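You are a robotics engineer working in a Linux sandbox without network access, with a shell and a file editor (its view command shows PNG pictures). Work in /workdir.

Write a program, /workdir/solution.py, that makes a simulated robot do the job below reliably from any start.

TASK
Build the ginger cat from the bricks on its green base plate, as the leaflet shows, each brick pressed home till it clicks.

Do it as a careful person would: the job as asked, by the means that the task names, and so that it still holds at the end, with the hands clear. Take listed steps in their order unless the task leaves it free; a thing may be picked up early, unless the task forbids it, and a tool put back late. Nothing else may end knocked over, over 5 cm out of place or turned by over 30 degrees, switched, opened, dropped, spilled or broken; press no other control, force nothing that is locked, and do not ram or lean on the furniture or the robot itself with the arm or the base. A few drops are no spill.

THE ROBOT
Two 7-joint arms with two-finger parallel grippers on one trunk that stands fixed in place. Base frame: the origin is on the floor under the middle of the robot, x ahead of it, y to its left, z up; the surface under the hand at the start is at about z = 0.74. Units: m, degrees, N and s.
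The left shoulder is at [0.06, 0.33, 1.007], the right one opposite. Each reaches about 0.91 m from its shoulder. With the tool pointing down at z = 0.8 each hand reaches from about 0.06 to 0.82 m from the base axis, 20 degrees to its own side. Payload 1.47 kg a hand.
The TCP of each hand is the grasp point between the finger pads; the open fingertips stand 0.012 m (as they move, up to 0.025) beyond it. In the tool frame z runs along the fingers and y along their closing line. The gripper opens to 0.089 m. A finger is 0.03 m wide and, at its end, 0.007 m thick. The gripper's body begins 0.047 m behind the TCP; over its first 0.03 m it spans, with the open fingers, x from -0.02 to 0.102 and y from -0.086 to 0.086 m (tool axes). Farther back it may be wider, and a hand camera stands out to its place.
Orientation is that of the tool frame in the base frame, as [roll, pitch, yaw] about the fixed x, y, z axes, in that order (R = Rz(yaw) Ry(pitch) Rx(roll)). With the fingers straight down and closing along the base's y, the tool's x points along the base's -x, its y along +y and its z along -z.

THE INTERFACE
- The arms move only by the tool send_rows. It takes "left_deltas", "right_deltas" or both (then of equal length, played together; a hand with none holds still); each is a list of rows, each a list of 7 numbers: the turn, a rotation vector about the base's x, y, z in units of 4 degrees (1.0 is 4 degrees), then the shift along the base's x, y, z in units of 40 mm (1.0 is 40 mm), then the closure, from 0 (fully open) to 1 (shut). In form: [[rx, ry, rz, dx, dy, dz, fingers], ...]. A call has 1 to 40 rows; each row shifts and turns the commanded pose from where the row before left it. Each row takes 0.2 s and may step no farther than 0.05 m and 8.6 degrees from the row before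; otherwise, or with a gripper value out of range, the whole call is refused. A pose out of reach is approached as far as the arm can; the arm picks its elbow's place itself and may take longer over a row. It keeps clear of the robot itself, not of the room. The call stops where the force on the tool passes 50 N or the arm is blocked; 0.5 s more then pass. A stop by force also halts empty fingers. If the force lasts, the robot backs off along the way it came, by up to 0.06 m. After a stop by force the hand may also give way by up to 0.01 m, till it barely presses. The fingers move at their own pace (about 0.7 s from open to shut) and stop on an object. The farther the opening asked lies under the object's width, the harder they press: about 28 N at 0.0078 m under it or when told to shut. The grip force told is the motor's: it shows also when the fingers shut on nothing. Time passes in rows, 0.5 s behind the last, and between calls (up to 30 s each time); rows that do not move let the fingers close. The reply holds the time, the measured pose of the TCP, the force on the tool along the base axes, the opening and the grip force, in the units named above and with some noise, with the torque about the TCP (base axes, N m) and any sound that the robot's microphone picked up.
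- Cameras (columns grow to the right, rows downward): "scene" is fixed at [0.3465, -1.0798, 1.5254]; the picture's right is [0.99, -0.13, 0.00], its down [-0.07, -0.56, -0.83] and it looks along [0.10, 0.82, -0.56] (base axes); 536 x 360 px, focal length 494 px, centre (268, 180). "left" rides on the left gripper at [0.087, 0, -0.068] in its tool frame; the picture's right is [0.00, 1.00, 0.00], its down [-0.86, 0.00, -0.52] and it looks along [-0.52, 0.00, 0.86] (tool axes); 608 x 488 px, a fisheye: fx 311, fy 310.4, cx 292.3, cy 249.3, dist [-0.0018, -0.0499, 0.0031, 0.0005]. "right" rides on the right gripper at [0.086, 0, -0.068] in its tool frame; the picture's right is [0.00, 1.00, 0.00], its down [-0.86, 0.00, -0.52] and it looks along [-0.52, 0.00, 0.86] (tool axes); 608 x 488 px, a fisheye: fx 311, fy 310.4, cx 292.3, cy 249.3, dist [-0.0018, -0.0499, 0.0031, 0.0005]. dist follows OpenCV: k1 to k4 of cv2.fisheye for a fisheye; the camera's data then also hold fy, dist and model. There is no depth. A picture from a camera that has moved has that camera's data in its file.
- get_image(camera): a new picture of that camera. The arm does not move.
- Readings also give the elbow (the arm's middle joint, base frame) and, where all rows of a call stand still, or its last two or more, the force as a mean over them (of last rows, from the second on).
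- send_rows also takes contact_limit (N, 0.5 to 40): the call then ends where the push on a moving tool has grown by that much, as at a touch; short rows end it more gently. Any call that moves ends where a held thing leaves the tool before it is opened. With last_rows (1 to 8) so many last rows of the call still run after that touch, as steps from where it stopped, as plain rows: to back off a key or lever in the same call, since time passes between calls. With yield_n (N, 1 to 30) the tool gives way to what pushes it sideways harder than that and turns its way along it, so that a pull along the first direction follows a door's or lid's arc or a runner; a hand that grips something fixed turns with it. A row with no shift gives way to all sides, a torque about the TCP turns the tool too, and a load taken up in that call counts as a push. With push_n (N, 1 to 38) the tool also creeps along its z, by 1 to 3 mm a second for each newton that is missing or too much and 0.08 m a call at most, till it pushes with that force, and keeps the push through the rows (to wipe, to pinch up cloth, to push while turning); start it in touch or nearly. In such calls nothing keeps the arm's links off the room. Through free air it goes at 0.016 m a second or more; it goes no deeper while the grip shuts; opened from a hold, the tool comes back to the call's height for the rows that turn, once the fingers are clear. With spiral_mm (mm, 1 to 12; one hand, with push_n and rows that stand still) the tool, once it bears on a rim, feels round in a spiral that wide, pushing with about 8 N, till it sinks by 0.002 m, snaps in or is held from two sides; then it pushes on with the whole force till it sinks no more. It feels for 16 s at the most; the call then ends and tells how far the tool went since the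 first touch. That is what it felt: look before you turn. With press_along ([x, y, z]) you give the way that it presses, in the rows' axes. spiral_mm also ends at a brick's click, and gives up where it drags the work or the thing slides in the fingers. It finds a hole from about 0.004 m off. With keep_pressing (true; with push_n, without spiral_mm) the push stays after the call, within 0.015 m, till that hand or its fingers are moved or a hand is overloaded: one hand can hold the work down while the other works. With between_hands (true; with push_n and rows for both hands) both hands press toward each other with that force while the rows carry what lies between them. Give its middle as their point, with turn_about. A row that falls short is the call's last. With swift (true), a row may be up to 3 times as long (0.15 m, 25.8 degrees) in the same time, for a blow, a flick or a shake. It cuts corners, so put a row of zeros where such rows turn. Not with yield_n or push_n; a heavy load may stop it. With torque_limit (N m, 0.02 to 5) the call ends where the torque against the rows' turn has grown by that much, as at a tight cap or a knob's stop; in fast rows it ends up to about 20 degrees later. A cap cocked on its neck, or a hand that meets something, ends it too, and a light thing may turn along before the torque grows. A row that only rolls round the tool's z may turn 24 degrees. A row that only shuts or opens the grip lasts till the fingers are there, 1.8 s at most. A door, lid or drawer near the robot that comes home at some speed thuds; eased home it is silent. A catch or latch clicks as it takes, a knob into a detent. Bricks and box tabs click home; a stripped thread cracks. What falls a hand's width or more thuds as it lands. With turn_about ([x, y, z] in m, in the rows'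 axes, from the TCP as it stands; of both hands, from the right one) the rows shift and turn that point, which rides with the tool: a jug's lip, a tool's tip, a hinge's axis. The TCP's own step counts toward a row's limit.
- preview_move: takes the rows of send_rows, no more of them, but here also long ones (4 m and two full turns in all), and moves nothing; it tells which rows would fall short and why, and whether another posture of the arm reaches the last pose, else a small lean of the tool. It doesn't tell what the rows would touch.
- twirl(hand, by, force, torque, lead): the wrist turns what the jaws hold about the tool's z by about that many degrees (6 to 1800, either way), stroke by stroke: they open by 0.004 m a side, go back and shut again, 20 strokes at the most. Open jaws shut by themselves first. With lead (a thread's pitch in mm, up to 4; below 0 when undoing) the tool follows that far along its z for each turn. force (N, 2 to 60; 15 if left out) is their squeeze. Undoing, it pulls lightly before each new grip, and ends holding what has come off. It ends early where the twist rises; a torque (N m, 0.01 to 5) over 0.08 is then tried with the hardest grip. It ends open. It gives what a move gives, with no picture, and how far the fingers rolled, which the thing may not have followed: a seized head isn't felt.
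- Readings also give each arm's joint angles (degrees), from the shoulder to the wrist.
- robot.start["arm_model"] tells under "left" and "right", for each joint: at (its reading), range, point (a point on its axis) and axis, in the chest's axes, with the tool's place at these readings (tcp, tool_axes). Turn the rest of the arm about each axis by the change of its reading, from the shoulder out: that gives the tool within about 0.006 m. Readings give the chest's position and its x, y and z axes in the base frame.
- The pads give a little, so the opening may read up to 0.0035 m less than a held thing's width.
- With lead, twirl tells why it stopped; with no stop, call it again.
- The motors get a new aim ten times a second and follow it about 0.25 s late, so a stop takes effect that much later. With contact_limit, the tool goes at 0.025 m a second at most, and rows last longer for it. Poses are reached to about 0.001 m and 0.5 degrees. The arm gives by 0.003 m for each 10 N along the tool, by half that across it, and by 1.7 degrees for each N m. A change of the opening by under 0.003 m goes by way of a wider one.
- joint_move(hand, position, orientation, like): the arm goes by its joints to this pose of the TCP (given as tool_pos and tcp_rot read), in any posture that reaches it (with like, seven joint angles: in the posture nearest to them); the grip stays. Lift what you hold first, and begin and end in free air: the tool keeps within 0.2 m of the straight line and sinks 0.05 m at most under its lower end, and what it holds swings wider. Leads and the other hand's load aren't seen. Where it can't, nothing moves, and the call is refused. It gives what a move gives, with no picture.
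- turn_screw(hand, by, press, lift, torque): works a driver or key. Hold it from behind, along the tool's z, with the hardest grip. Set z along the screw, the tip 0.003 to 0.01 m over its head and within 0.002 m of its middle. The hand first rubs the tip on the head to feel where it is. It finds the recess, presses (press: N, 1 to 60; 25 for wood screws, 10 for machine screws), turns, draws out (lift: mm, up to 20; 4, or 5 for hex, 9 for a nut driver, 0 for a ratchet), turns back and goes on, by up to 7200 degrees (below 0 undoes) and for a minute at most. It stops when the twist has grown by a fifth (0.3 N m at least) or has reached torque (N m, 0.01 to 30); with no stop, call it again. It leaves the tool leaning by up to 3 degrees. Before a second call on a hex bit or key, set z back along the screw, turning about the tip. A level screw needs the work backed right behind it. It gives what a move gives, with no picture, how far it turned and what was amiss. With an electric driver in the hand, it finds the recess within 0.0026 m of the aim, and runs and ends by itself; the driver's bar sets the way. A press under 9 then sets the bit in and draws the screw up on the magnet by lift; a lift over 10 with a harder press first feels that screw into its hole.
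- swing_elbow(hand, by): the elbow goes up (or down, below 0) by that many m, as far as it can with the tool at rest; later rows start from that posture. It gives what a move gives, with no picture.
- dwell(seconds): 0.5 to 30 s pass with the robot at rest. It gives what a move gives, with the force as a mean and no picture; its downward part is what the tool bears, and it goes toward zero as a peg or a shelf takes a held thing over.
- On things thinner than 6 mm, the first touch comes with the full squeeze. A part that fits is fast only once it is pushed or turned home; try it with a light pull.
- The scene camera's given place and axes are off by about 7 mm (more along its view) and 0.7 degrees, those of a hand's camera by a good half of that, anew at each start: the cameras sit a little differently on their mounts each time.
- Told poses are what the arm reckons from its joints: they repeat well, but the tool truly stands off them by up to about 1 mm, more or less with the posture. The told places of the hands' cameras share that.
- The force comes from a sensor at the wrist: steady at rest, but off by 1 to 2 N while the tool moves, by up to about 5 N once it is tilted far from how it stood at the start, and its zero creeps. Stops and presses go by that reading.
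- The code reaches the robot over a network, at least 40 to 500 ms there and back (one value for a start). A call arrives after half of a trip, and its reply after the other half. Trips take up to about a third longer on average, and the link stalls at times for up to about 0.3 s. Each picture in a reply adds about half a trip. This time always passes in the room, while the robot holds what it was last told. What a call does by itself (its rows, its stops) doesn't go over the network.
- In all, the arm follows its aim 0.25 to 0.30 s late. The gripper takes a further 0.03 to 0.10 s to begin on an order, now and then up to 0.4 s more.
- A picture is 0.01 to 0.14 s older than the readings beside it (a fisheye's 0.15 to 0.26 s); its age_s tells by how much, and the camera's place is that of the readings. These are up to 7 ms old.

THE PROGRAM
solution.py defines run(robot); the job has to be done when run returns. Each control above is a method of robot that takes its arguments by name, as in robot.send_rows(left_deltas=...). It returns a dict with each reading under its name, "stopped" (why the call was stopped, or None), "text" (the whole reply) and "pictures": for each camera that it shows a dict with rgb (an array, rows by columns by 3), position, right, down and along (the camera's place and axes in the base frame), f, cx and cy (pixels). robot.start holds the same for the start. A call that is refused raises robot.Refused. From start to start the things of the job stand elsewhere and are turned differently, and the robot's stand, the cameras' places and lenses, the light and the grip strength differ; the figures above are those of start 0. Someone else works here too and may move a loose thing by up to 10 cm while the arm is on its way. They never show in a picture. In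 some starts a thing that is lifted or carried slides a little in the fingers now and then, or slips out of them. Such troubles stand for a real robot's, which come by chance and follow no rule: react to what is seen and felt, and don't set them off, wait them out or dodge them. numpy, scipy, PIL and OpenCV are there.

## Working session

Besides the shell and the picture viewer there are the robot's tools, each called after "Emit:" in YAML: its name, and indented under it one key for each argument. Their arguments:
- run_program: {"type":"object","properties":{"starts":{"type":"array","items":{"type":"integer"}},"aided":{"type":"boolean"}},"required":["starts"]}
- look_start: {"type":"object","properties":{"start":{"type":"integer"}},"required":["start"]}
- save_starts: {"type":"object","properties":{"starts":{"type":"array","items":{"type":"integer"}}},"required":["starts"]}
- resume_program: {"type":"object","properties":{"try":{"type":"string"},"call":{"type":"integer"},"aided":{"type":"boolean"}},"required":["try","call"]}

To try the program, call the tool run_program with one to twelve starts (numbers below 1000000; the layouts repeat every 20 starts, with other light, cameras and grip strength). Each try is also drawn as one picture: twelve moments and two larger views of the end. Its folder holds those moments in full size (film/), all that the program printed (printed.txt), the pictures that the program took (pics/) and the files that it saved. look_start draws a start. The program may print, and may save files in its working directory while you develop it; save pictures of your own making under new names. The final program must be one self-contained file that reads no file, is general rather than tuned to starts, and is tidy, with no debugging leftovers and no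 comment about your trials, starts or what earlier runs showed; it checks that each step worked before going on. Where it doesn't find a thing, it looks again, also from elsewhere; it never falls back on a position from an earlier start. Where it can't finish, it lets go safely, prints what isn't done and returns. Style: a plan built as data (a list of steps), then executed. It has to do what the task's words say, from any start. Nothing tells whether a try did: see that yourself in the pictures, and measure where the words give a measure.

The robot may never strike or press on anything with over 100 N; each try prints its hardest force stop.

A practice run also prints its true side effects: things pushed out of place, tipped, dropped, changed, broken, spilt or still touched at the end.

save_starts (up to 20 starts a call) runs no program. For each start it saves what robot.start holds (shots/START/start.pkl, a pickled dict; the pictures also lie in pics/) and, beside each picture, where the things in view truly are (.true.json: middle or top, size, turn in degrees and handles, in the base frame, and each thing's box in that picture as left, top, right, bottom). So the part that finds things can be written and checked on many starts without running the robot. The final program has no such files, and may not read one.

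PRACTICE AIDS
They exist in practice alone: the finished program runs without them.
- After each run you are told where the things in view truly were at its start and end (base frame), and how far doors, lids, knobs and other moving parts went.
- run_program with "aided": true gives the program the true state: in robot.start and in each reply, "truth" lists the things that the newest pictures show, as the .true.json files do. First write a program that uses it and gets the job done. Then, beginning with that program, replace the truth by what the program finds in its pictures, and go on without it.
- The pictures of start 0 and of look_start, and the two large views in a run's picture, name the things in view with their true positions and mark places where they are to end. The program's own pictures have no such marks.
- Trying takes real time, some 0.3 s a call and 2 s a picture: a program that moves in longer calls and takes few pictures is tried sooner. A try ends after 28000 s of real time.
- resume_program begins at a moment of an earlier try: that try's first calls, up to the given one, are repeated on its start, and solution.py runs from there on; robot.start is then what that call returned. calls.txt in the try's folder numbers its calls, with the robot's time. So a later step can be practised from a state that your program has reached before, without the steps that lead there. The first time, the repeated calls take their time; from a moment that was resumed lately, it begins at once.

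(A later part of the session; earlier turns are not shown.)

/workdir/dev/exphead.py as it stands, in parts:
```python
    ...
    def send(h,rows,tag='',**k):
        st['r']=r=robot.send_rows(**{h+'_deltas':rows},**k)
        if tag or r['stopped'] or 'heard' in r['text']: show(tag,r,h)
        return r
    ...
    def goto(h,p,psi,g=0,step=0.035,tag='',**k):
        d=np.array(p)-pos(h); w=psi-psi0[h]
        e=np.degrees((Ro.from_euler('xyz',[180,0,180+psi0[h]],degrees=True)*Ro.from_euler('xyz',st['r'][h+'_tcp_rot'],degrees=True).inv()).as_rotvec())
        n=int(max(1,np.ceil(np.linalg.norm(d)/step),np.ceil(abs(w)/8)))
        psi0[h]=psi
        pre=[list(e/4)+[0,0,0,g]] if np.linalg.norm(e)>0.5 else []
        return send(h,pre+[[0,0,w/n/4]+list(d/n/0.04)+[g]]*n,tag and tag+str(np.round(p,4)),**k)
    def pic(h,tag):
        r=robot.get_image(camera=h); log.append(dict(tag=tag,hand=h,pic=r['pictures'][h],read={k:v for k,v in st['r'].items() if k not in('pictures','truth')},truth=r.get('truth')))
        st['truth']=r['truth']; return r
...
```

View /workdir/m.png

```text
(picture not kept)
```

```bash
cd /workdir
cat > dev/p1_vision.py <<'E'
"""Build the brick cat of the leaflet on its base plate.

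Things are found by fitting edge models of them to the pictures of the hand cameras. Each hand camera is
calibrated on the base plate. A held brick and the model are measured in one picture, lined up, and the brick is
pressed straight down until it clicks.
"""
from collections import Counter, namedtuple

import cv2
import numpy as np
from scipy.spatial.transform import Rotation

# ---------------------------------------------------------------------------------------------------- the plan

PITCH, BRICK, FLAT, PLAY = 0.016, 0.0192, 0.0064, 0.0002
STUD_HEIGHT, STUD_RADIUS, STUD_BORE = 0.0046, 0.0047, 0.0032
TABLE = 0.74

# along: the brick's middle in studs from the plate's middle, toward the head; height: its foot above the plate;
# turn: degrees about the vertical; studs: how many studs it is pressed onto.
Step = namedtuple("Step", "panel colour shape along height turn studs")
PLAN = [
    Step(2, "white", "2x2", 2, 0, 0, 4),
    Step(2, "white", "2x2", -2, 0, 0, 4),
    Step(3, "orange", "2x2", 2, BRICK, 0, 4),
    Step(3, "orange", "2x2", -2, BRICK, 0, 4),
    Step(4, "orange", "2x6", 0, 2 * BRICK, 0, 8),
    Step(5, "white", "2x2", 2, 3 * BRICK, 0, 4),
    Step(5, "brown", "2x2", 0, 3 * BRICK, 0, 4),
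    Step(5, "orange", "2x2", -2, 3 * BRICK, 0, 4),
    Step(6, "red", "flat", 2, 4 * BRICK, 0, 4),
    Step(6, "orange", "2x2", -3, 4 * BRICK, 0, 2),
    Step(7, "white", "2x4", 2, 4 * BRICK + FLAT, 0, 4),
    Step(7, "brown", "2x2", -3, 5 * BRICK, 0, 4),
    Step(8, "lime", "1x2", 3.5, 5 * BRICK + FLAT, 0, 2),
    Step(8, "orange", "2x2", 2, 5 * BRICK + FLAT, 0, 4),
    Step(8, "lime", "1x2", 0.5, 5 * BRICK + FLAT, 0, 2),
    Step(9, "orange", "slope", 3, 6 * BRICK + FLAT, 180, 4),
    Step(9, "orange", "slope", 1, 6 * BRICK + FLAT, 0, 4),
    Step(9, "white", "round", -3, 6 * BRICK, 0, 4),
]

# ---------------------------------------------------------------------------------------------------- geometry

EX, EY, EZ = np.eye(3)


def pose(place=(0, 0, 0), turn=(0, 0, 0)):
    """4x4 pose from a place and a rotation vector in degrees."""
    m = np.eye(4)
    m[:3, :3] = Rotation.from_rotvec(np.array(turn, float), degrees=True).as_matrix()
    m[:3, 3] = place
    return m


def upright(x, y, z, yaw):
    return pose((x, y, z), (0, 0, yaw))


def apply(m, points):
    return np.asarray(points) @ m[:3, :3].T + m[:3, 3]


def turn_of(m):
    return Rotation.from_matrix(m[:3, :3]).as_rotvec(degrees=True)


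def bearing(v):
    return np.degrees(np.arctan2(v[1], v[0]))


def yaw_of(m):
    return bearing(m[:3, 0])


def direction(angle):
    return np.array([np.cos(np.radians(angle)), np.sin(np.radians(angle)), 0])


def wrap(angle, period=360):
    return (angle + period / 2) % period - period / 2


def unit(v):
    return v / np.maximum(np.linalg.norm(v, axis=-1, keepdims=True), 1e-12)


def grid(*axes):
    return np.stack(np.meshgrid(*axes, indexing="ij"), -1).reshape(-1, len(axes))


def spread(half, step):
    """Values from -half to half, at most a step apart, zero among them."""
    return np.linspace(-half, half, 2 * int(np.ceil(half / step)) + 1)


inv, norm = np.linalg.inv, np.linalg.norm


def line_samples(a, b, side1, side2, step):
    """Edge samples, each: point, tangent and the outward normals of the two faces that meet there."""
    a, b = np.array(a, float), np.array(b, float)
    count = max(1, int(round(norm(b - a) / step)))
    return [(a + (b - a) * (i + 0.5) / count, unit(b - a), side1, side2) for i in range(count)]


def ring_samples(centre, radius, face, step, wall=False):
    count = 4 * int(np.ceil(np.pi * radius / 2 / step))
    spokes = [direction(360 * (i + 0.5) / count) for i in range(count)]
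    return [(centre + radius * s, np.cross(EZ, s), face, s if wall else face) for s in spokes]


class Shape:
    """Edge model of a brick. Origin: middle of its foot; x along its columns of studs; a slope falls toward +x."""
    STEP = 0.0025

    def __init__(self, columns, rows, height, symmetry, form="box"):
        self.symmetry, self.height = symmetry, height
        a, b = self.half = np.array([columns, rows]) * PITCH / 2 - PLAY / 2
        self.studs = (grid(range(columns), range(rows)) - (np.array([columns, rows]) - 1) / 2) * PITCH
        profile = [(-a, 0), (a, 0), (a, height), (-a, height)]
        if form == "slope":
            profile[2:3] = [(a, 0.004), (0, height)]
            self.studs = self.studs[self.studs[:, 0] < 0]
        profile = np.array([(x, 0, z) for x, z in profile])
        normals = unit(np.cross(EY, np.roll(profile, -1, 0) - profile))
        planes = [(*n, n @ p) for n, p in zip(normals, profile)] + [(*EY, b), (*-EY, b)]
        corners = [p + s * b * EY for p in profile for s in (-1, 1)]
        edges = []
        if form == "round":
            edges += ring_samples(0 * EZ, a, -EZ, self.STEP, True) + ring_samples(height * EZ, a, EZ, self.STEP, True)
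            planes += [(*direction(t), a) for t in range(15, 360, 30)]
            corners = [a * direction(t) + z * EZ for t in range(0, 360, 30) for z in (0, height)]
        else:
            for i, p in enumerate(profile):
                edges += line_samples(p - b * EY, p + b * EY, normals[i], normals[i - 1], self.STEP)
                for side in (-EY, EY):
                    edges += line_samples(profile[i - 1] + b * side, p + b * side, normals[i - 1], side, self.STEP)
        outline = len(edges)
        for x, y in self.studs:
            for radius in (STUD_RADIUS, STUD_BORE):
                edges += ring_samples(np.array([x, y, height + STUD_HEIGHT]), radius, EZ, self.STEP)
        self.edges = np.array(edges)
        self.outline = np.arange(len(edges)) < outline
        self.planes, self.corners = np.array(planes), np.array(corners)

    def hides(self, place, eye, points):
        """Which of the points this brick, at that place, hides from the eye."""
        back = inv(place)
        points, eye = apply(back, points), apply(back, eye)
        hidden = solid_hides(self.planes, eye, points)
        low = ~hidden & (points[:, 2] < self.height + STUD_HEIGHT - 0.0005)
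        if eye[2] > self.height + 0.02 and low.any():
            slant = (eye - points[low])[:, :2] / (eye - points[low])[:, 2:]
            for z in (self.height + STUD_HEIGHT / 2, self.height + STUD_HEIGHT):
                passing = points[low, :2] + slant * (z - points[low, 2:])
                hidden[low] |= norm(passing[:, None] - self.studs, axis=2).min(1) < STUD_RADIUS + 0.0005
        return hidden


def solid_hides(planes, eye, points):
    """Which lines from the points to the eye cross the convex solid."""
    outside = points @ planes[:, :3].T - (planes[:, 3] + 0.0003)
    rate = unit(eye - points) @ planes[:, :3].T + 1e-12
    crossing = -outside / rate
    enter = np.where(rate < 0, crossing, -np.inf).max(1)
    leave = np.where(rate > 0, crossing, np.inf).min(1)
    return leave > np.maximum(enter, 0.003)


def box_planes(low, high):
    return np.c_[np.vstack([np.eye(3), -np.eye(3)]), np.r_[high, -np.array(low)]]


SHAPES = {
    "2x2": Shape(2, 2, BRICK, 90), "2x4": Shape(4, 2, BRICK, 180), "2x6": Shape(6, 2, BRICK, 180),
    "1x2": Shape(1, 2, BRICK, 180), "flat": Shape(2, 2, FLAT, 90), "slope": Shape(2, 2, BRICK, 360, "slope"),
    "round": Shape(2, 2, BRICK, 90, "round"),
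}
PLATE = Shape(8, 6, FLAT, 180)


def finger_reach(opening):
    """How far the fingertips stand beyond the TCP."""
    return np.interp(opening, [0, 0.016, 0.032, 0.049, 0.0615, 0.089], [0.0246, 0.025, 0.0247, 0.023, 0.0208, 0.0122])


# ---------------------------------------------------------------------------------------------------- pictures

def sample(image, pixels):
    """Bilinear values of the image at an array of pixels (rows, columns, 2)."""
    return cv2.remap(image, pixels.astype(np.float32), None, cv2.INTER_LINEAR)


class View:
    """A picture of a hand camera with its geometry and its edges."""

    def __init__(self, picture, tool, opening, mount):
        self.rgb, self.tool, self.opening = picture["rgb"], tool, opening
        axes = Rotation.from_matrix(np.array([picture[k] for k in ("right", "down", "along")]).T)
        self.told = pose(picture["position"], axes.as_rotvec(degrees=True))
        self.camera = self.told @ mount
        self.focal = np.array([picture["f"], picture["fy"]])
        self.centre = np.array([picture["cx"], picture["cy"]])
        self.lens = np.r_[np.array(picture["dist"])[::-1], 1]
        image = cv2.GaussianBlur(255 * (self.rgb.astype(np.float32) / 255 + 0.02) ** 0.75, (0, 0), 0.6)
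        self.gx, self.gy = (cv2.Scharr(image, -1, *order, scale=1 / 32) for order in ((1, 0), (0, 1)))
        xx, xy, yy = ((a * b).sum(2) for a, b in ((self.gx, self.gx), (self.gx, self.gy), (self.gy, self.gy)))
        self.power = xx + yy
        self.faint = 2 + 1.5 * float(np.sqrt(np.percentile(self.power[40:280, 120:480], 40)))
        level = self.power + self.faint ** 2 + 0.3 * cv2.GaussianBlur(self.power, (0, 0), 2)
        self.grain = np.dstack([(xx - yy) / level, 2 * xy / level])

    @property
    def eye(self):
        return self.camera[:3, 3]

    def project(self, points, camera=None):
        camera = self.camera if camera is None else camera
        p = (np.asarray(points) - camera[:3, 3]) @ camera[:3, :3]
        r = np.maximum(np.hypot(p[..., 0], p[..., 1]), 1e-9)
        angle = np.minimum(np.arctan2(r, p[..., 2]), 1.45)
        return self.centre + self.focal * p[..., :2] * (angle * np.polyval(self.lens, angle ** 2) / r)[..., None]

    def on_level(self, pixels, z):
        """Where the pixels' rays meet the level z."""
        p = (np.asarray(pixels, float) - self.centre) / self.focal
        bent = np.minimum(norm(p, axis=-1, keepdims=True), 1.1)
        angle = bent
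        for _ in range(12):
            angle = bent / np.polyval(self.lens, angle ** 2)
        rays = np.concatenate([unit(p) * np.sin(angle), np.cos(angle)], -1) @ self.camera[:3, :3].T
        return self.eye + rays * (z - self.eye[2]) / np.minimum(rays[..., 2:], -0.01)

    def shows(self, points):
        """Which points lie in the picture and not behind the gripper."""
        pixels = self.project(points)
        shown = (pixels > 3).all(1) & (pixels < np.array(self.rgb.shape[1::-1]) - 4).all(1)
        shown &= norm((pixels - self.centre) / self.focal, axis=1) < 0.97
        back = inv(self.tool)
        points, eye = apply(back, points), apply(back, self.eye)
        y, z = self.opening / 2 + 0.0008, finger_reach(self.opening)
        boxes = [((-0.016, y, z - 0.06), (0.016, y + 0.008, z + 0.001)),
                 ((-0.016, y, z - 0.06), (0.016, y + 0.014, z - 0.019)),
                 ((-0.02, y + 0.002, -0.06), (0.02, 0.075, z - 0.045))]
        for low, high in boxes:
            for flip in ((1, 1, 1), (1, -1, 1)):
                shown &= ~solid_hides(box_planes(low, high), eye * flip, points * flip)
        return shown & (unit(points - eye) @ (0.44, 0, 0.9) > 0)

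    def across(self, points, tangents):
        """Pixels of edge samples and the unit normals of the edges there."""
        pixels = self.project(points)
        along = unit(self.project(points + 1e-4 * tangents) - pixels)
        return pixels, along[..., ::-1] * (1, -1)

    def support(self, pixels, normals):
        """From -1 to 1: how clearly the picture has an edge with that normal at each pixel."""
        grain = sample(self.grain, pixels if pixels.ndim == 3 else pixels[None])
        return (grain * doubled(normals)).sum(-1).reshape(pixels.shape[:-1])

    def nearest_edges(self, pixels, normals, reach):
        """Distance along each normal to the likeliest edge within reach, and how far to trust it."""
        steps = spread(reach + 1, 0.5)
        at = pixels[:, None] + steps[:, None] * normals[:, None]
        gx, gy = sample(self.gx, at), sample(self.gy, at)
        nx, ny = normals[:, 0, None, None], normals[:, 1, None, None]
        rise, skew = norm(gx * nx + gy * ny, axis=2), norm(gx * ny - gy * nx, axis=2)
        rise = cv2.blur(rise, (3, 1))
        trust = rise ** 2 / (rise ** 2 + 4 * skew ** 2 + self.faint ** 2)
        peak = (rise[:, 1:-1] > rise[:, :-2]) & (rise[:, 1:-1] >= rise[:, 2:])
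        best = (peak * (trust * np.exp(-(steps / reach) ** 2))[:, 1:-1]).argmax(1) + 1
        rows = np.arange(len(pixels))
        before, top, after = (rise[rows, best + i] for i in (-1, 0, 1))
        fraction = np.clip(0.5 * (after - before) / np.maximum(2 * top - before - after, 1e-6), -0.5, 0.5)
        return steps[best] + fraction * (steps[1] - steps[0]), trust[rows, best] * peak[rows, best - 1]


def doubled(normals):
    """A direction as its doubled angle, which is the same for either sign."""
    x, y = normals[..., 0], normals[..., 1]
    return np.stack([x * x - y * y, 2 * x * y], -1)


def facing(edges, eye):
    sight = unit(eye - edges[..., 0, :])
    return np.maximum((sight * edges[..., 2, :]).sum(-1), (sight * edges[..., 3, :]).sum(-1)) > 0.1


def moved(edges, m):
    edges = edges @ m[:3, :3].T
    edges[..., 0, :] += m[:3, 3]
    return edges


def visible_edges(view, parts, place, others=()):
    """The edge samples that the view shows of the parts (shape, pose) of a body at a place, in the body's frame."""
    edges = np.concatenate([moved(shape.edges, m) for shape, m in parts])
    world = moved(edges, place)
    keep = facing(world, view.eye) & view.shows(world[:, 0])
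    for shape, m in [(shape, place @ m) for shape, m in parts] + list(others):
        keep[keep] = ~shape.hides(m, view.eye, world[keep, 0])
    return edges[keep]


def align(groups, model, leeway, reaches):
    """Robust least squares of edge samples against pictures.

    groups: (view, edges); model(x) gives for each group the body's and the camera's pose; leeway: how far each
    parameter is expected to be from zero; reaches: the search distance in pixels of each round.
    """
    leeway = np.array(leeway, float)
    x = np.zeros(len(leeway))

    def pixels(values):
        return np.concatenate([view.project(apply(body, edges[:, 0]), camera)
                               for (view, edges), (body, camera) in zip(groups, model(values * leeway))])

    for reach in reaches:
        now = pixels(x)
        found, first = [], 0
        for (view, edges), (body, _) in zip(groups, model(x * leeway)):
            if len(edges):
                world = moved(edges, body)
                normals = view.across(world[:, 0], world[:, 1])[1]
                found.append((normals, *view.nearest_edges(now[first:first + len(edges)], normals, reach)))
                first += len(edges)
        if not found:
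            break
        normals, gap, trust = (np.concatenate(column) for column in zip(*found))
        slope = np.stack([((pixels(x + 0.01 * e) - now) * normals).sum(1) / 0.01 for e in np.eye(len(x))], 1)
        change = np.zeros(len(x))
        for scale in (reach, reach / 2, reach / 3):
            weight = trust / (1 + ((gap - slope @ change) / scale) ** 2) ** 2
            change = np.linalg.solve(slope.T * weight @ slope + np.eye(len(x)), slope.T * weight @ gap - x)
        x += change
    return x * leeway


def nudge(place, x):
    """The pose shifted by x[:3] and turned about its own origin by x[3:], both in base axes."""
    m = pose(place[:3, 3] + x[:3], x[3:6])
    m[:3, :3] = m[:3, :3] @ place[:3, :3]
    return m


def refine(view, edges, place, leeway, reaches=(3, 2, 1.5)):
    return nudge(place, align([(view, edges)], lambda x: [(nudge(place, x), view.camera)], leeway, reaches))


def agreement(view, edges, place):
    """Mean support that the picture gives to the edges of a body at a place."""
    if len(edges) < 8:
        return 0.0
    world = moved(edges, place)
    return float(view.support(*view.across(world[:, 0], world[:, 1])).mean())
E
cat > dev/util.py <<'E'
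import sys,glob,pickle,time
sys.path.insert(0,'/workdir/dev')
for f in sorted(glob.glob('/workdir/dev/p[0-9]_*.py')): exec(compile(open(f).read(),f,'exec'))
def toolpose(read,h):
    return pose(read[h+'_tool_pos'],Rotation.from_euler('xyz',read[h+'_tcp_rot'],degrees=True).as_rotvec(degrees=True))
def mkview(l,mount=None):
    h=l['hand']; return View(l['pic'],toolpose(l['read'],h),l['read'][h+'_opening'],l.get('mount',np.eye(4)) if mount is None else mount)
def load(run): return pickle.load(open(f'/workdir/runs/{run}/log.pkl','rb'))
def draw(view,sets,box=None,z=3):
    im=cv2.resize(view.rgb[...,::-1],None,fx=z,fy=z,interpolation=cv2.INTER_CUBIC)
    for k,(edges,place) in enumerate(sets):
        for p in view.project(apply(place,edges[:,0])):
            cv2.circle(im,tuple(np.round(((p+.5)*z-.5)*16).astype(int).tolist()),16 if z>1.5 else 8,[(255,0,255),(255,255,0),(255,0,0)][k%3],-1,cv2.LINE_AA,4)
    if box is not None:
        im=cv2.copyMakeBorder(im,200*z,200*z,200*z,200*z,cv2.BORDER_CONSTANT)
        x0,y0,x1,y1=[(int(b)+200)*z for b in box]; im=im[y0:y1,x0:x1]
    return im
def around(view,p,r):
    u,v=view.project(p).astype(int); return (u-r,v-r,u+r,v+r)
def tile(I,n,name='/workdir/m.png'):
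    I=list(I)
    while len(I)%n: I.append(0*I[0])
    cv2.imwrite(name,np.vstack([np.hstack(I[i:i+n]) for i in range(0,len(I),n)]))
NAMES={'two-by-two brick':'2x2','two-by-four':'2x4','two-by-six':'2x6','one-by-two':'1x2','building plate':'flat','sloped':'slope','round':'round'}
def kind(t):
    c=t['name'].split()[0]; c='lime' if c=='light' else c
    return c,([v for k,v in NAMES.items() if k in t['name']] or ['plate'])[-1]
def tpose(t): return upright(*t['centre'][:2],t['foot_top_z'][0],t['yaw']+(90 if 'one-by' in t['name'] else 0))
np.set_printoptions(suppress=True,precision=3,linewidth=170)
E
cat > dev/t1.py <<'E'
from util import *
L=[l for l in load('004_start9') if l['tag']=='plate']
V=[mkview(l) for l in L]; P0=tpose(L[0]['truth'][0]); parts=[(PLATE,np.eye(4))]
G=[];poses=[]
for v in V:
    e=visible_edges(v,parts,P0); o=e[e[:,0,2]<FLAT+.001]
    P=refine(v,o,P0,[.005,.005,.005,.5,.5,2],(12,8,5,3,2))
    e=visible_edges(v,parts,P);P=refine(v,e,P,[.005,.005,.005,1,1,2],(2,1.5,1.5,1.5))
    print(P[:3,3]*1000,turn_of(inv(P0)@P),agreement(v,e,P),v.faint); G.append((v,e)); poses.append(P)
    w=moved(e,P);px,n=v.across(w[:,0],w[:,1]);gap,tr=v.nearest_edges(px,n,1.5)
    out=np.cross(w[:,1],EZ);sc=((v.project(w[:,0]+out*.001)-px)*n).sum(1)
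    r=norm(e[:,0,None,:2]-PLATE.studs,axis=2).min(1);top=e[:,0,2]>FLAT+.001
    print('   rms',np.sqrt(np.average(gap**2,weights=tr)),[np.median((gap/sc)[top&(abs(r-R)<1e-4)&(tr>.5)]).round(2) for R in (STUD_RADIUS,STUD_BORE)])
tile([draw(V[i],[(G[i][1],poses[i])],(160,90,440,370)) for i in (1,4)],2)
E
cd dev; python3 t1.py 2>&1 | grep -v -i warn
```

```text
[455.833  -5.328 744.162] [-0.531  0.426 -0.232] 0.5224343960463985 4.9178993701934814
   rms 0.8846890864779517 [np.float64(0.09), np.float64(-0.6)]
[451.547  -6.74  743.736] [-0.303 -0.124 -0.321] 0.47104519977528647 4.385037958621979
   rms 0.868010176425637 [np.float64(0.14), np.float64(-0.51)]
[457.237 -10.756 744.34 ] [ 0.558 -0.55  -0.158] 0.43966649555174475 4.6063037514686584
   rms 0.8836688900818148 [np.float64(0.06), np.float64(-0.41)]
[454.799 -15.21  744.027] [ 0.458 -0.366 -0.494] 0.44422174823105587 5.037246584892273
   rms 0.8883262066127622 [np.float64(0.08), np.float64(-0.54)]
[455.016  -6.871 743.698] [-0.242 -0.097 -0.128] 0.565344455849834 4.696360886096954
   rms 0.8950824942193951 [np.float64(0.0), np.float64(-0.48)]
```

View /workdir/m.png

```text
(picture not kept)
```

```bash
cd /workdir/dev
sed -i 's/0.0046, 0.0047, 0.0032/0.0046, 0.0048, 0.0027/' p1_vision.py
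cat > t2.py <<'E'
from util import *
L=[l for l in load('004_start9') if l['tag']=='plate']
V=[mkview(l) for l in L]; P0=tpose(L[0]['truth'][0]); parts=[(PLATE,np.eye(4))]
G=[]
for v in V:
    e=visible_edges(v,parts,P0); o=e[e[:,0,2]<FLAT+.001]
    P=refine(v,o,P0,[.005,.005,.005,.5,.5,2],(12,8,5,3,2))
    e=visible_edges(v,parts,P);P=refine(v,e,P,[.005,.005,.005,1,1,2],(2,1.5,1.5,1.5)); G.append((v,e))
    w=moved(e,P);px,n=v.across(w[:,0],w[:,1]);gap,tr=v.nearest_edges(px,n,1.5)
    out=np.cross(w[:,1],EZ);sc=((v.project(w[:,0]+out*.001)-px)*n).sum(1)
    r=norm(e[:,0,None,:2]-PLATE.studs,axis=2).min(1);top=e[:,0,2]>FLAT+.001
    Pt=refine(v,e[top],P,[.005,.005,.005,1,1,2],(2,1.5,1.5,1.5));Po=refine(v,e[~top],Pt,[.005,.005,.005,0,0,2],(2,1.5,1.5,1.5))
    print(P[:3,3]*1000,'rms',np.sqrt(np.average(gap**2,weights=tr)).round(2),[float(np.median((gap/sc)[top&(abs(r-R)<1e-4)&(tr>.5)]).round(2)) for R in (STUD_RADIUS,STUD_BORE)],'outline-studs',(Po-Pt)[:3,3]*1000)
for name,sel in (('all',lambda e:e),('studs',lambda e:e[e[:,0,2]>FLAT+.001])):
    M=np.eye(4);P=P0
    for g,re in (([(v,e[e[:,0,2]<FLAT+.001]) for v,e in G],(16,12,8,5,3,2)),([(v,sel(e)) for v,e in G],(2,2,1.5,1.5,1.5,1.5))):
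        x=align(g,lambda x:[(nudge(P,x[:6]),v.told@nudge(M,x[6:])) for v,_ in g],[.005,.005,.0001,.1,.1,2,.004,.004,.004,.5,.5,.5],re)
        P=nudge(P,x[:6]);M=nudge(M,x[6:])
    print(name,P[:3,3]*1000,turn_of(P@inv(P0)),M[:3,3]*1000,turn_of(M))
    for v,e in G:
        v.camera=v.told@M;Q=refine(v,sel(e),P,[.005,.005,.005,1,1,2],(2,1.5,1.5,1.5));print('  ',(Q-P)[:3,3]*1000,turn_of(Q@inv(P)))
pickle.dump(M,open('M9.pkl','wb'))
I=[]
for l in load('005_start9'):
    if l['hand']=='right' and l['tag'] in('hover1','near1','hover2','near2','hover3','hover4','pick1','pick2','pick3','pick4','pick10','pick13'):
        v=mkview(l,M);i=int(l['tag'].lstrip('abcdefghijklmnopqrstuvwxyz'));t=l['truth'][i];B0=tpose(t);s=SHAPES[kind(t)[1]]
        e=visible_edges(v,[(s,np.eye(4))],B0);B=refine(v,e,B0,[.003,.003,.003,0,0,2],(4,3,2,1.5,1.5,1.5))
        top=e[:,0,2]>s.height+.001
        Bs=[refine(v,e[k],B,[.003,.003,.003,0,0,2],(2,1.5,1.5,1.5)) for k in (top,~top)]
        print(l['tag'],(B-B0)[:3,3]*1000,'in tool',(inv(v.tool)@B)[:3,3]*1000,wrap(yaw_of(B)-yaw_of(v.tool),90).round(2),round(agreement(v,e,B),2),[(v.tool[:3,:3].T@(b-B)[:3,3]*1000).round(1) for b in Bs])
        if l['tag'] in('hover1','hover3','pick2'): I.append(draw(v,[(e,B)],around(v,B[:3,3]+[0,0,.012],75),4))
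tile(I,3)
E
python3 t2.py 2>&1 | grep -v -i -e warn -e 'print('
```

```text
[455.908  -5.306 744.56 ] rms 0.52 [0.04, -0.18] outline-studs [-0.39   0.331 -0.518]
[451.368  -6.629 744.657] rms 0.57 [0.03, -0.15] outline-studs [ 0.013 -0.169 -0.805]
[457.928 -10.764 745.231] rms 0.61 [-0.03, -0.25] outline-studs [-0.874 -0.379 -1.069]
[455.255 -15.332 744.642] rms 0.59 [-0.02, -0.28] outline-studs [-0.632  0.356 -0.893]
[455.028  -6.746 744.003] rms 0.6 [-0.04, -0.05] outline-studs [-0.219 -0.425 -0.379]
all [453.437 -10.732 740.002] [ 0.035  0.198 -0.077] [-0.692  1.72   5.623] [ 0.184 -0.454 -0.389]
   [0.196 1.512 0.397] [ 0.523  0.591 -0.029]
   [-0.031  0.109  0.434] [-0.023  0.068 -0.111]
   [-0.016  0.18   1.028] [ 0.733 -0.437 -0.144]
   [ 0.496 -0.293  0.428] [-0.319 -0.711 -0.204]
   [-0.042 -0.07  -0.196] [0.091 0.417 0.086]
studs [453.548 -10.71  740.002] [-0.003  0.138  0.052] [-0.576  1.805  5.923] [ 0.214 -0.486 -0.555]
   [0.125 1.257 0.066] [0.392 0.412 0.019]
   [-0.057 -0.044  0.317] [-0.225  0.095 -0.169]
   [-0.013  0.322  1.346] [ 1.048 -0.389 -0.144]
   [ 0.516 -0.37   0.695] [-0.445 -0.622 -0.193]
   [-0.051 -0.042 -0.216] [0.237 0.429 0.134]
pick1 [-0.195  0.085  0.513] in tool [-0.152 -0.276 69.188] 0.31 0.59 [array([0.1, 0.1, 0.1]), array([ 0.1, -0.1, -0.3])]
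hover1 [ 1.1   -0.462 -0.006] in tool [-0.421  0.33  31.408] 0.38 0.48 [array([-0.1,  0. ,  0.1]), array([-0.2, -0.1,  0.3])]
near1 [ 0.672 -0.584 -0.102] in tool [-0.164  1.01  31.304] 0.51 0.49 [array([-0.,  0., -0.]), array([-0.3, -0.1,  0.3])]
pick2 [-1.353 -1.44  -1.647] in tool [-0.16   1.08  66.946] 0.24 0.26 [array([0.2, 0.1, 0. ]), array([ 0.4, -1.1, -0.8])]
hover2 [ 0.35  -0.581 -0.487] in tool [ 0.802  0.526 27.388] 0.29 0.5 [array([-0., -0.,  0.]), array([ 0.,  0., -0.])]
near2 [ 0.54  -0.528  0.631] in tool [ 1.743  0.946 26.271] 0.29 0.53 [array([-0., -0.,  0.]), array([-0.3,  0. ,  0.1])]
pick3 [ 0.065 -1.066 -1.477] in tool [-1.191  2.286 65.877] 0.27 0.65 [array([ 1.1,  0.2, -1.2]), array([ 0.1, -0.1, -0.2])]
hover3 [ 0.938 -1.803 -0.401] in tool [-2.738  0.689 25.409] 1.02 0.43 [array([-0.6,  0.1,  0.6]), array([-0.1, -0. ,  0. ])]
pick4 [ 1.003 -0.275 -1.462] in tool [-1.516  3.668 66.859] 0.38 0.64 [array([ 1.2,  0.3, -1.5]), array([-0. , -0.1,  0. ])]
hover4 [ 1.16  -0.252  0.225] in tool [-0.473  0.414 24.678] 0.35 0.48 [array([-0.5,  0. ,  0.3]), array([-0.2, -0.1,  0.3])]
pick10 [-0.378 -1.098 -2.956] in tool [ 8.444  3.04  72.226] -1.37 0.38 [array([ 0.6,  0.2, -0.9]), array([-0.4,  0. ,  0.5])]
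pick13 [ 0.119 -0.51   0.149] in tool [-142.744  -62.873   79.451] 43.2 0.39 [array([ 0.2, -0.5,  0.3]), array([-0.2, -0. ,  0. ])]
```

View /workdir/m.png

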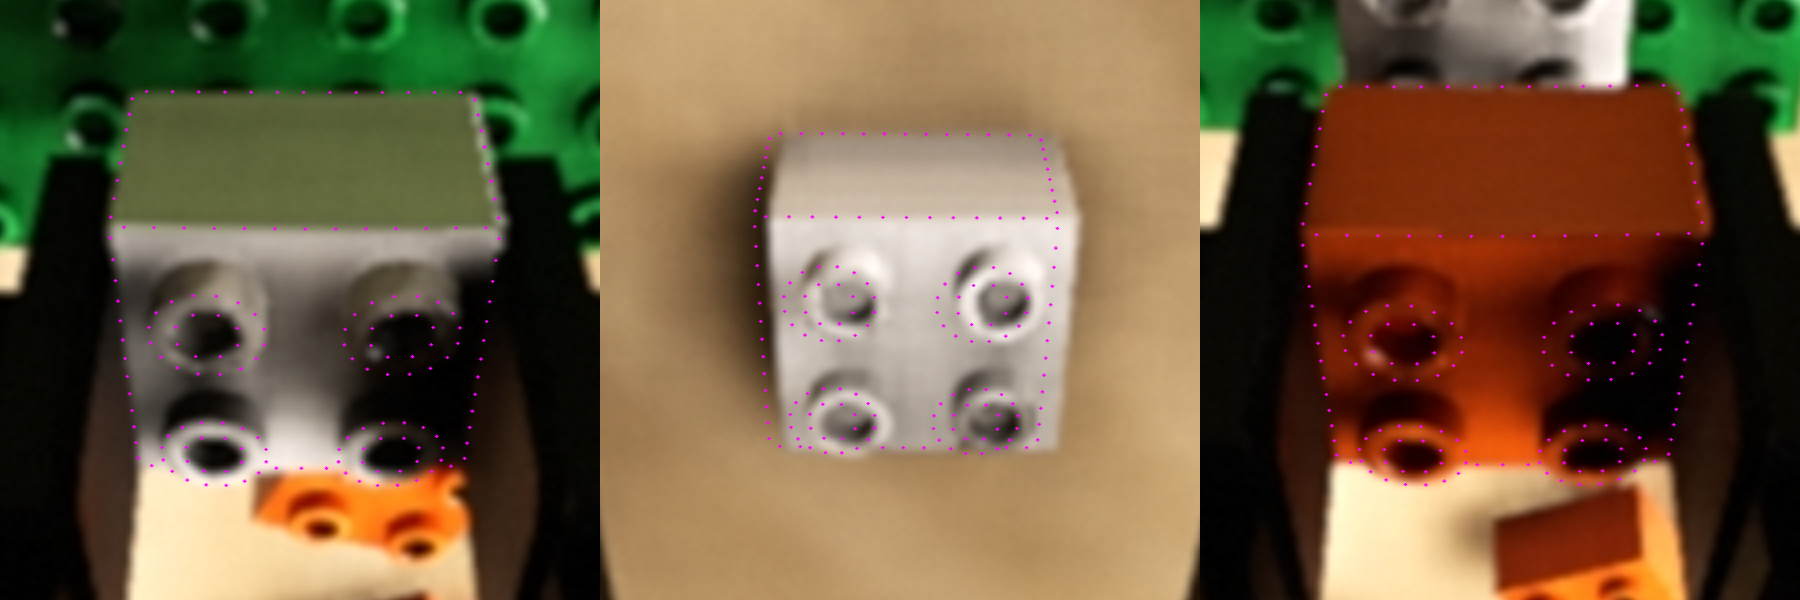

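```bash
cd /workdir; cp dev/exphead.py solution.py; cat >> solution.py <<'E'
    def show(*a): pass
    h='right'; c=np.array(T[0]['centre'][:2]); a=T[0]['yaw']
    for psi,z,d,s in [(-90,0.86,0.04,0),(-30,0.82,0.03,0),(-30,0.90,0.06,0.04),(-90,0.80,0.03,0),(-90,0.86,-0.02,0),(-90,0.86,0.03,0.07),(-90,0.86,0.03,-0.07),(-150,0.82,0.03,0),(-210,0.82,0.03,0),(-210,0.93,0.0,0),(-270,0.82,0.03,0)]:
        e=np.array([np.cos(np.radians(psi)),np.sin(np.radians(psi))]); q=c+e*d+np.array([-e[1],e[0]])*s
        goto(h,[*q,z],psi,0)
        if len(log)==0: pic(h,'early')
        send(h,[[0]*7]); pic(h,'plate')
    pickle.dump(log,open('log.pkl','wb'))
E
```

```text
(no output)
```

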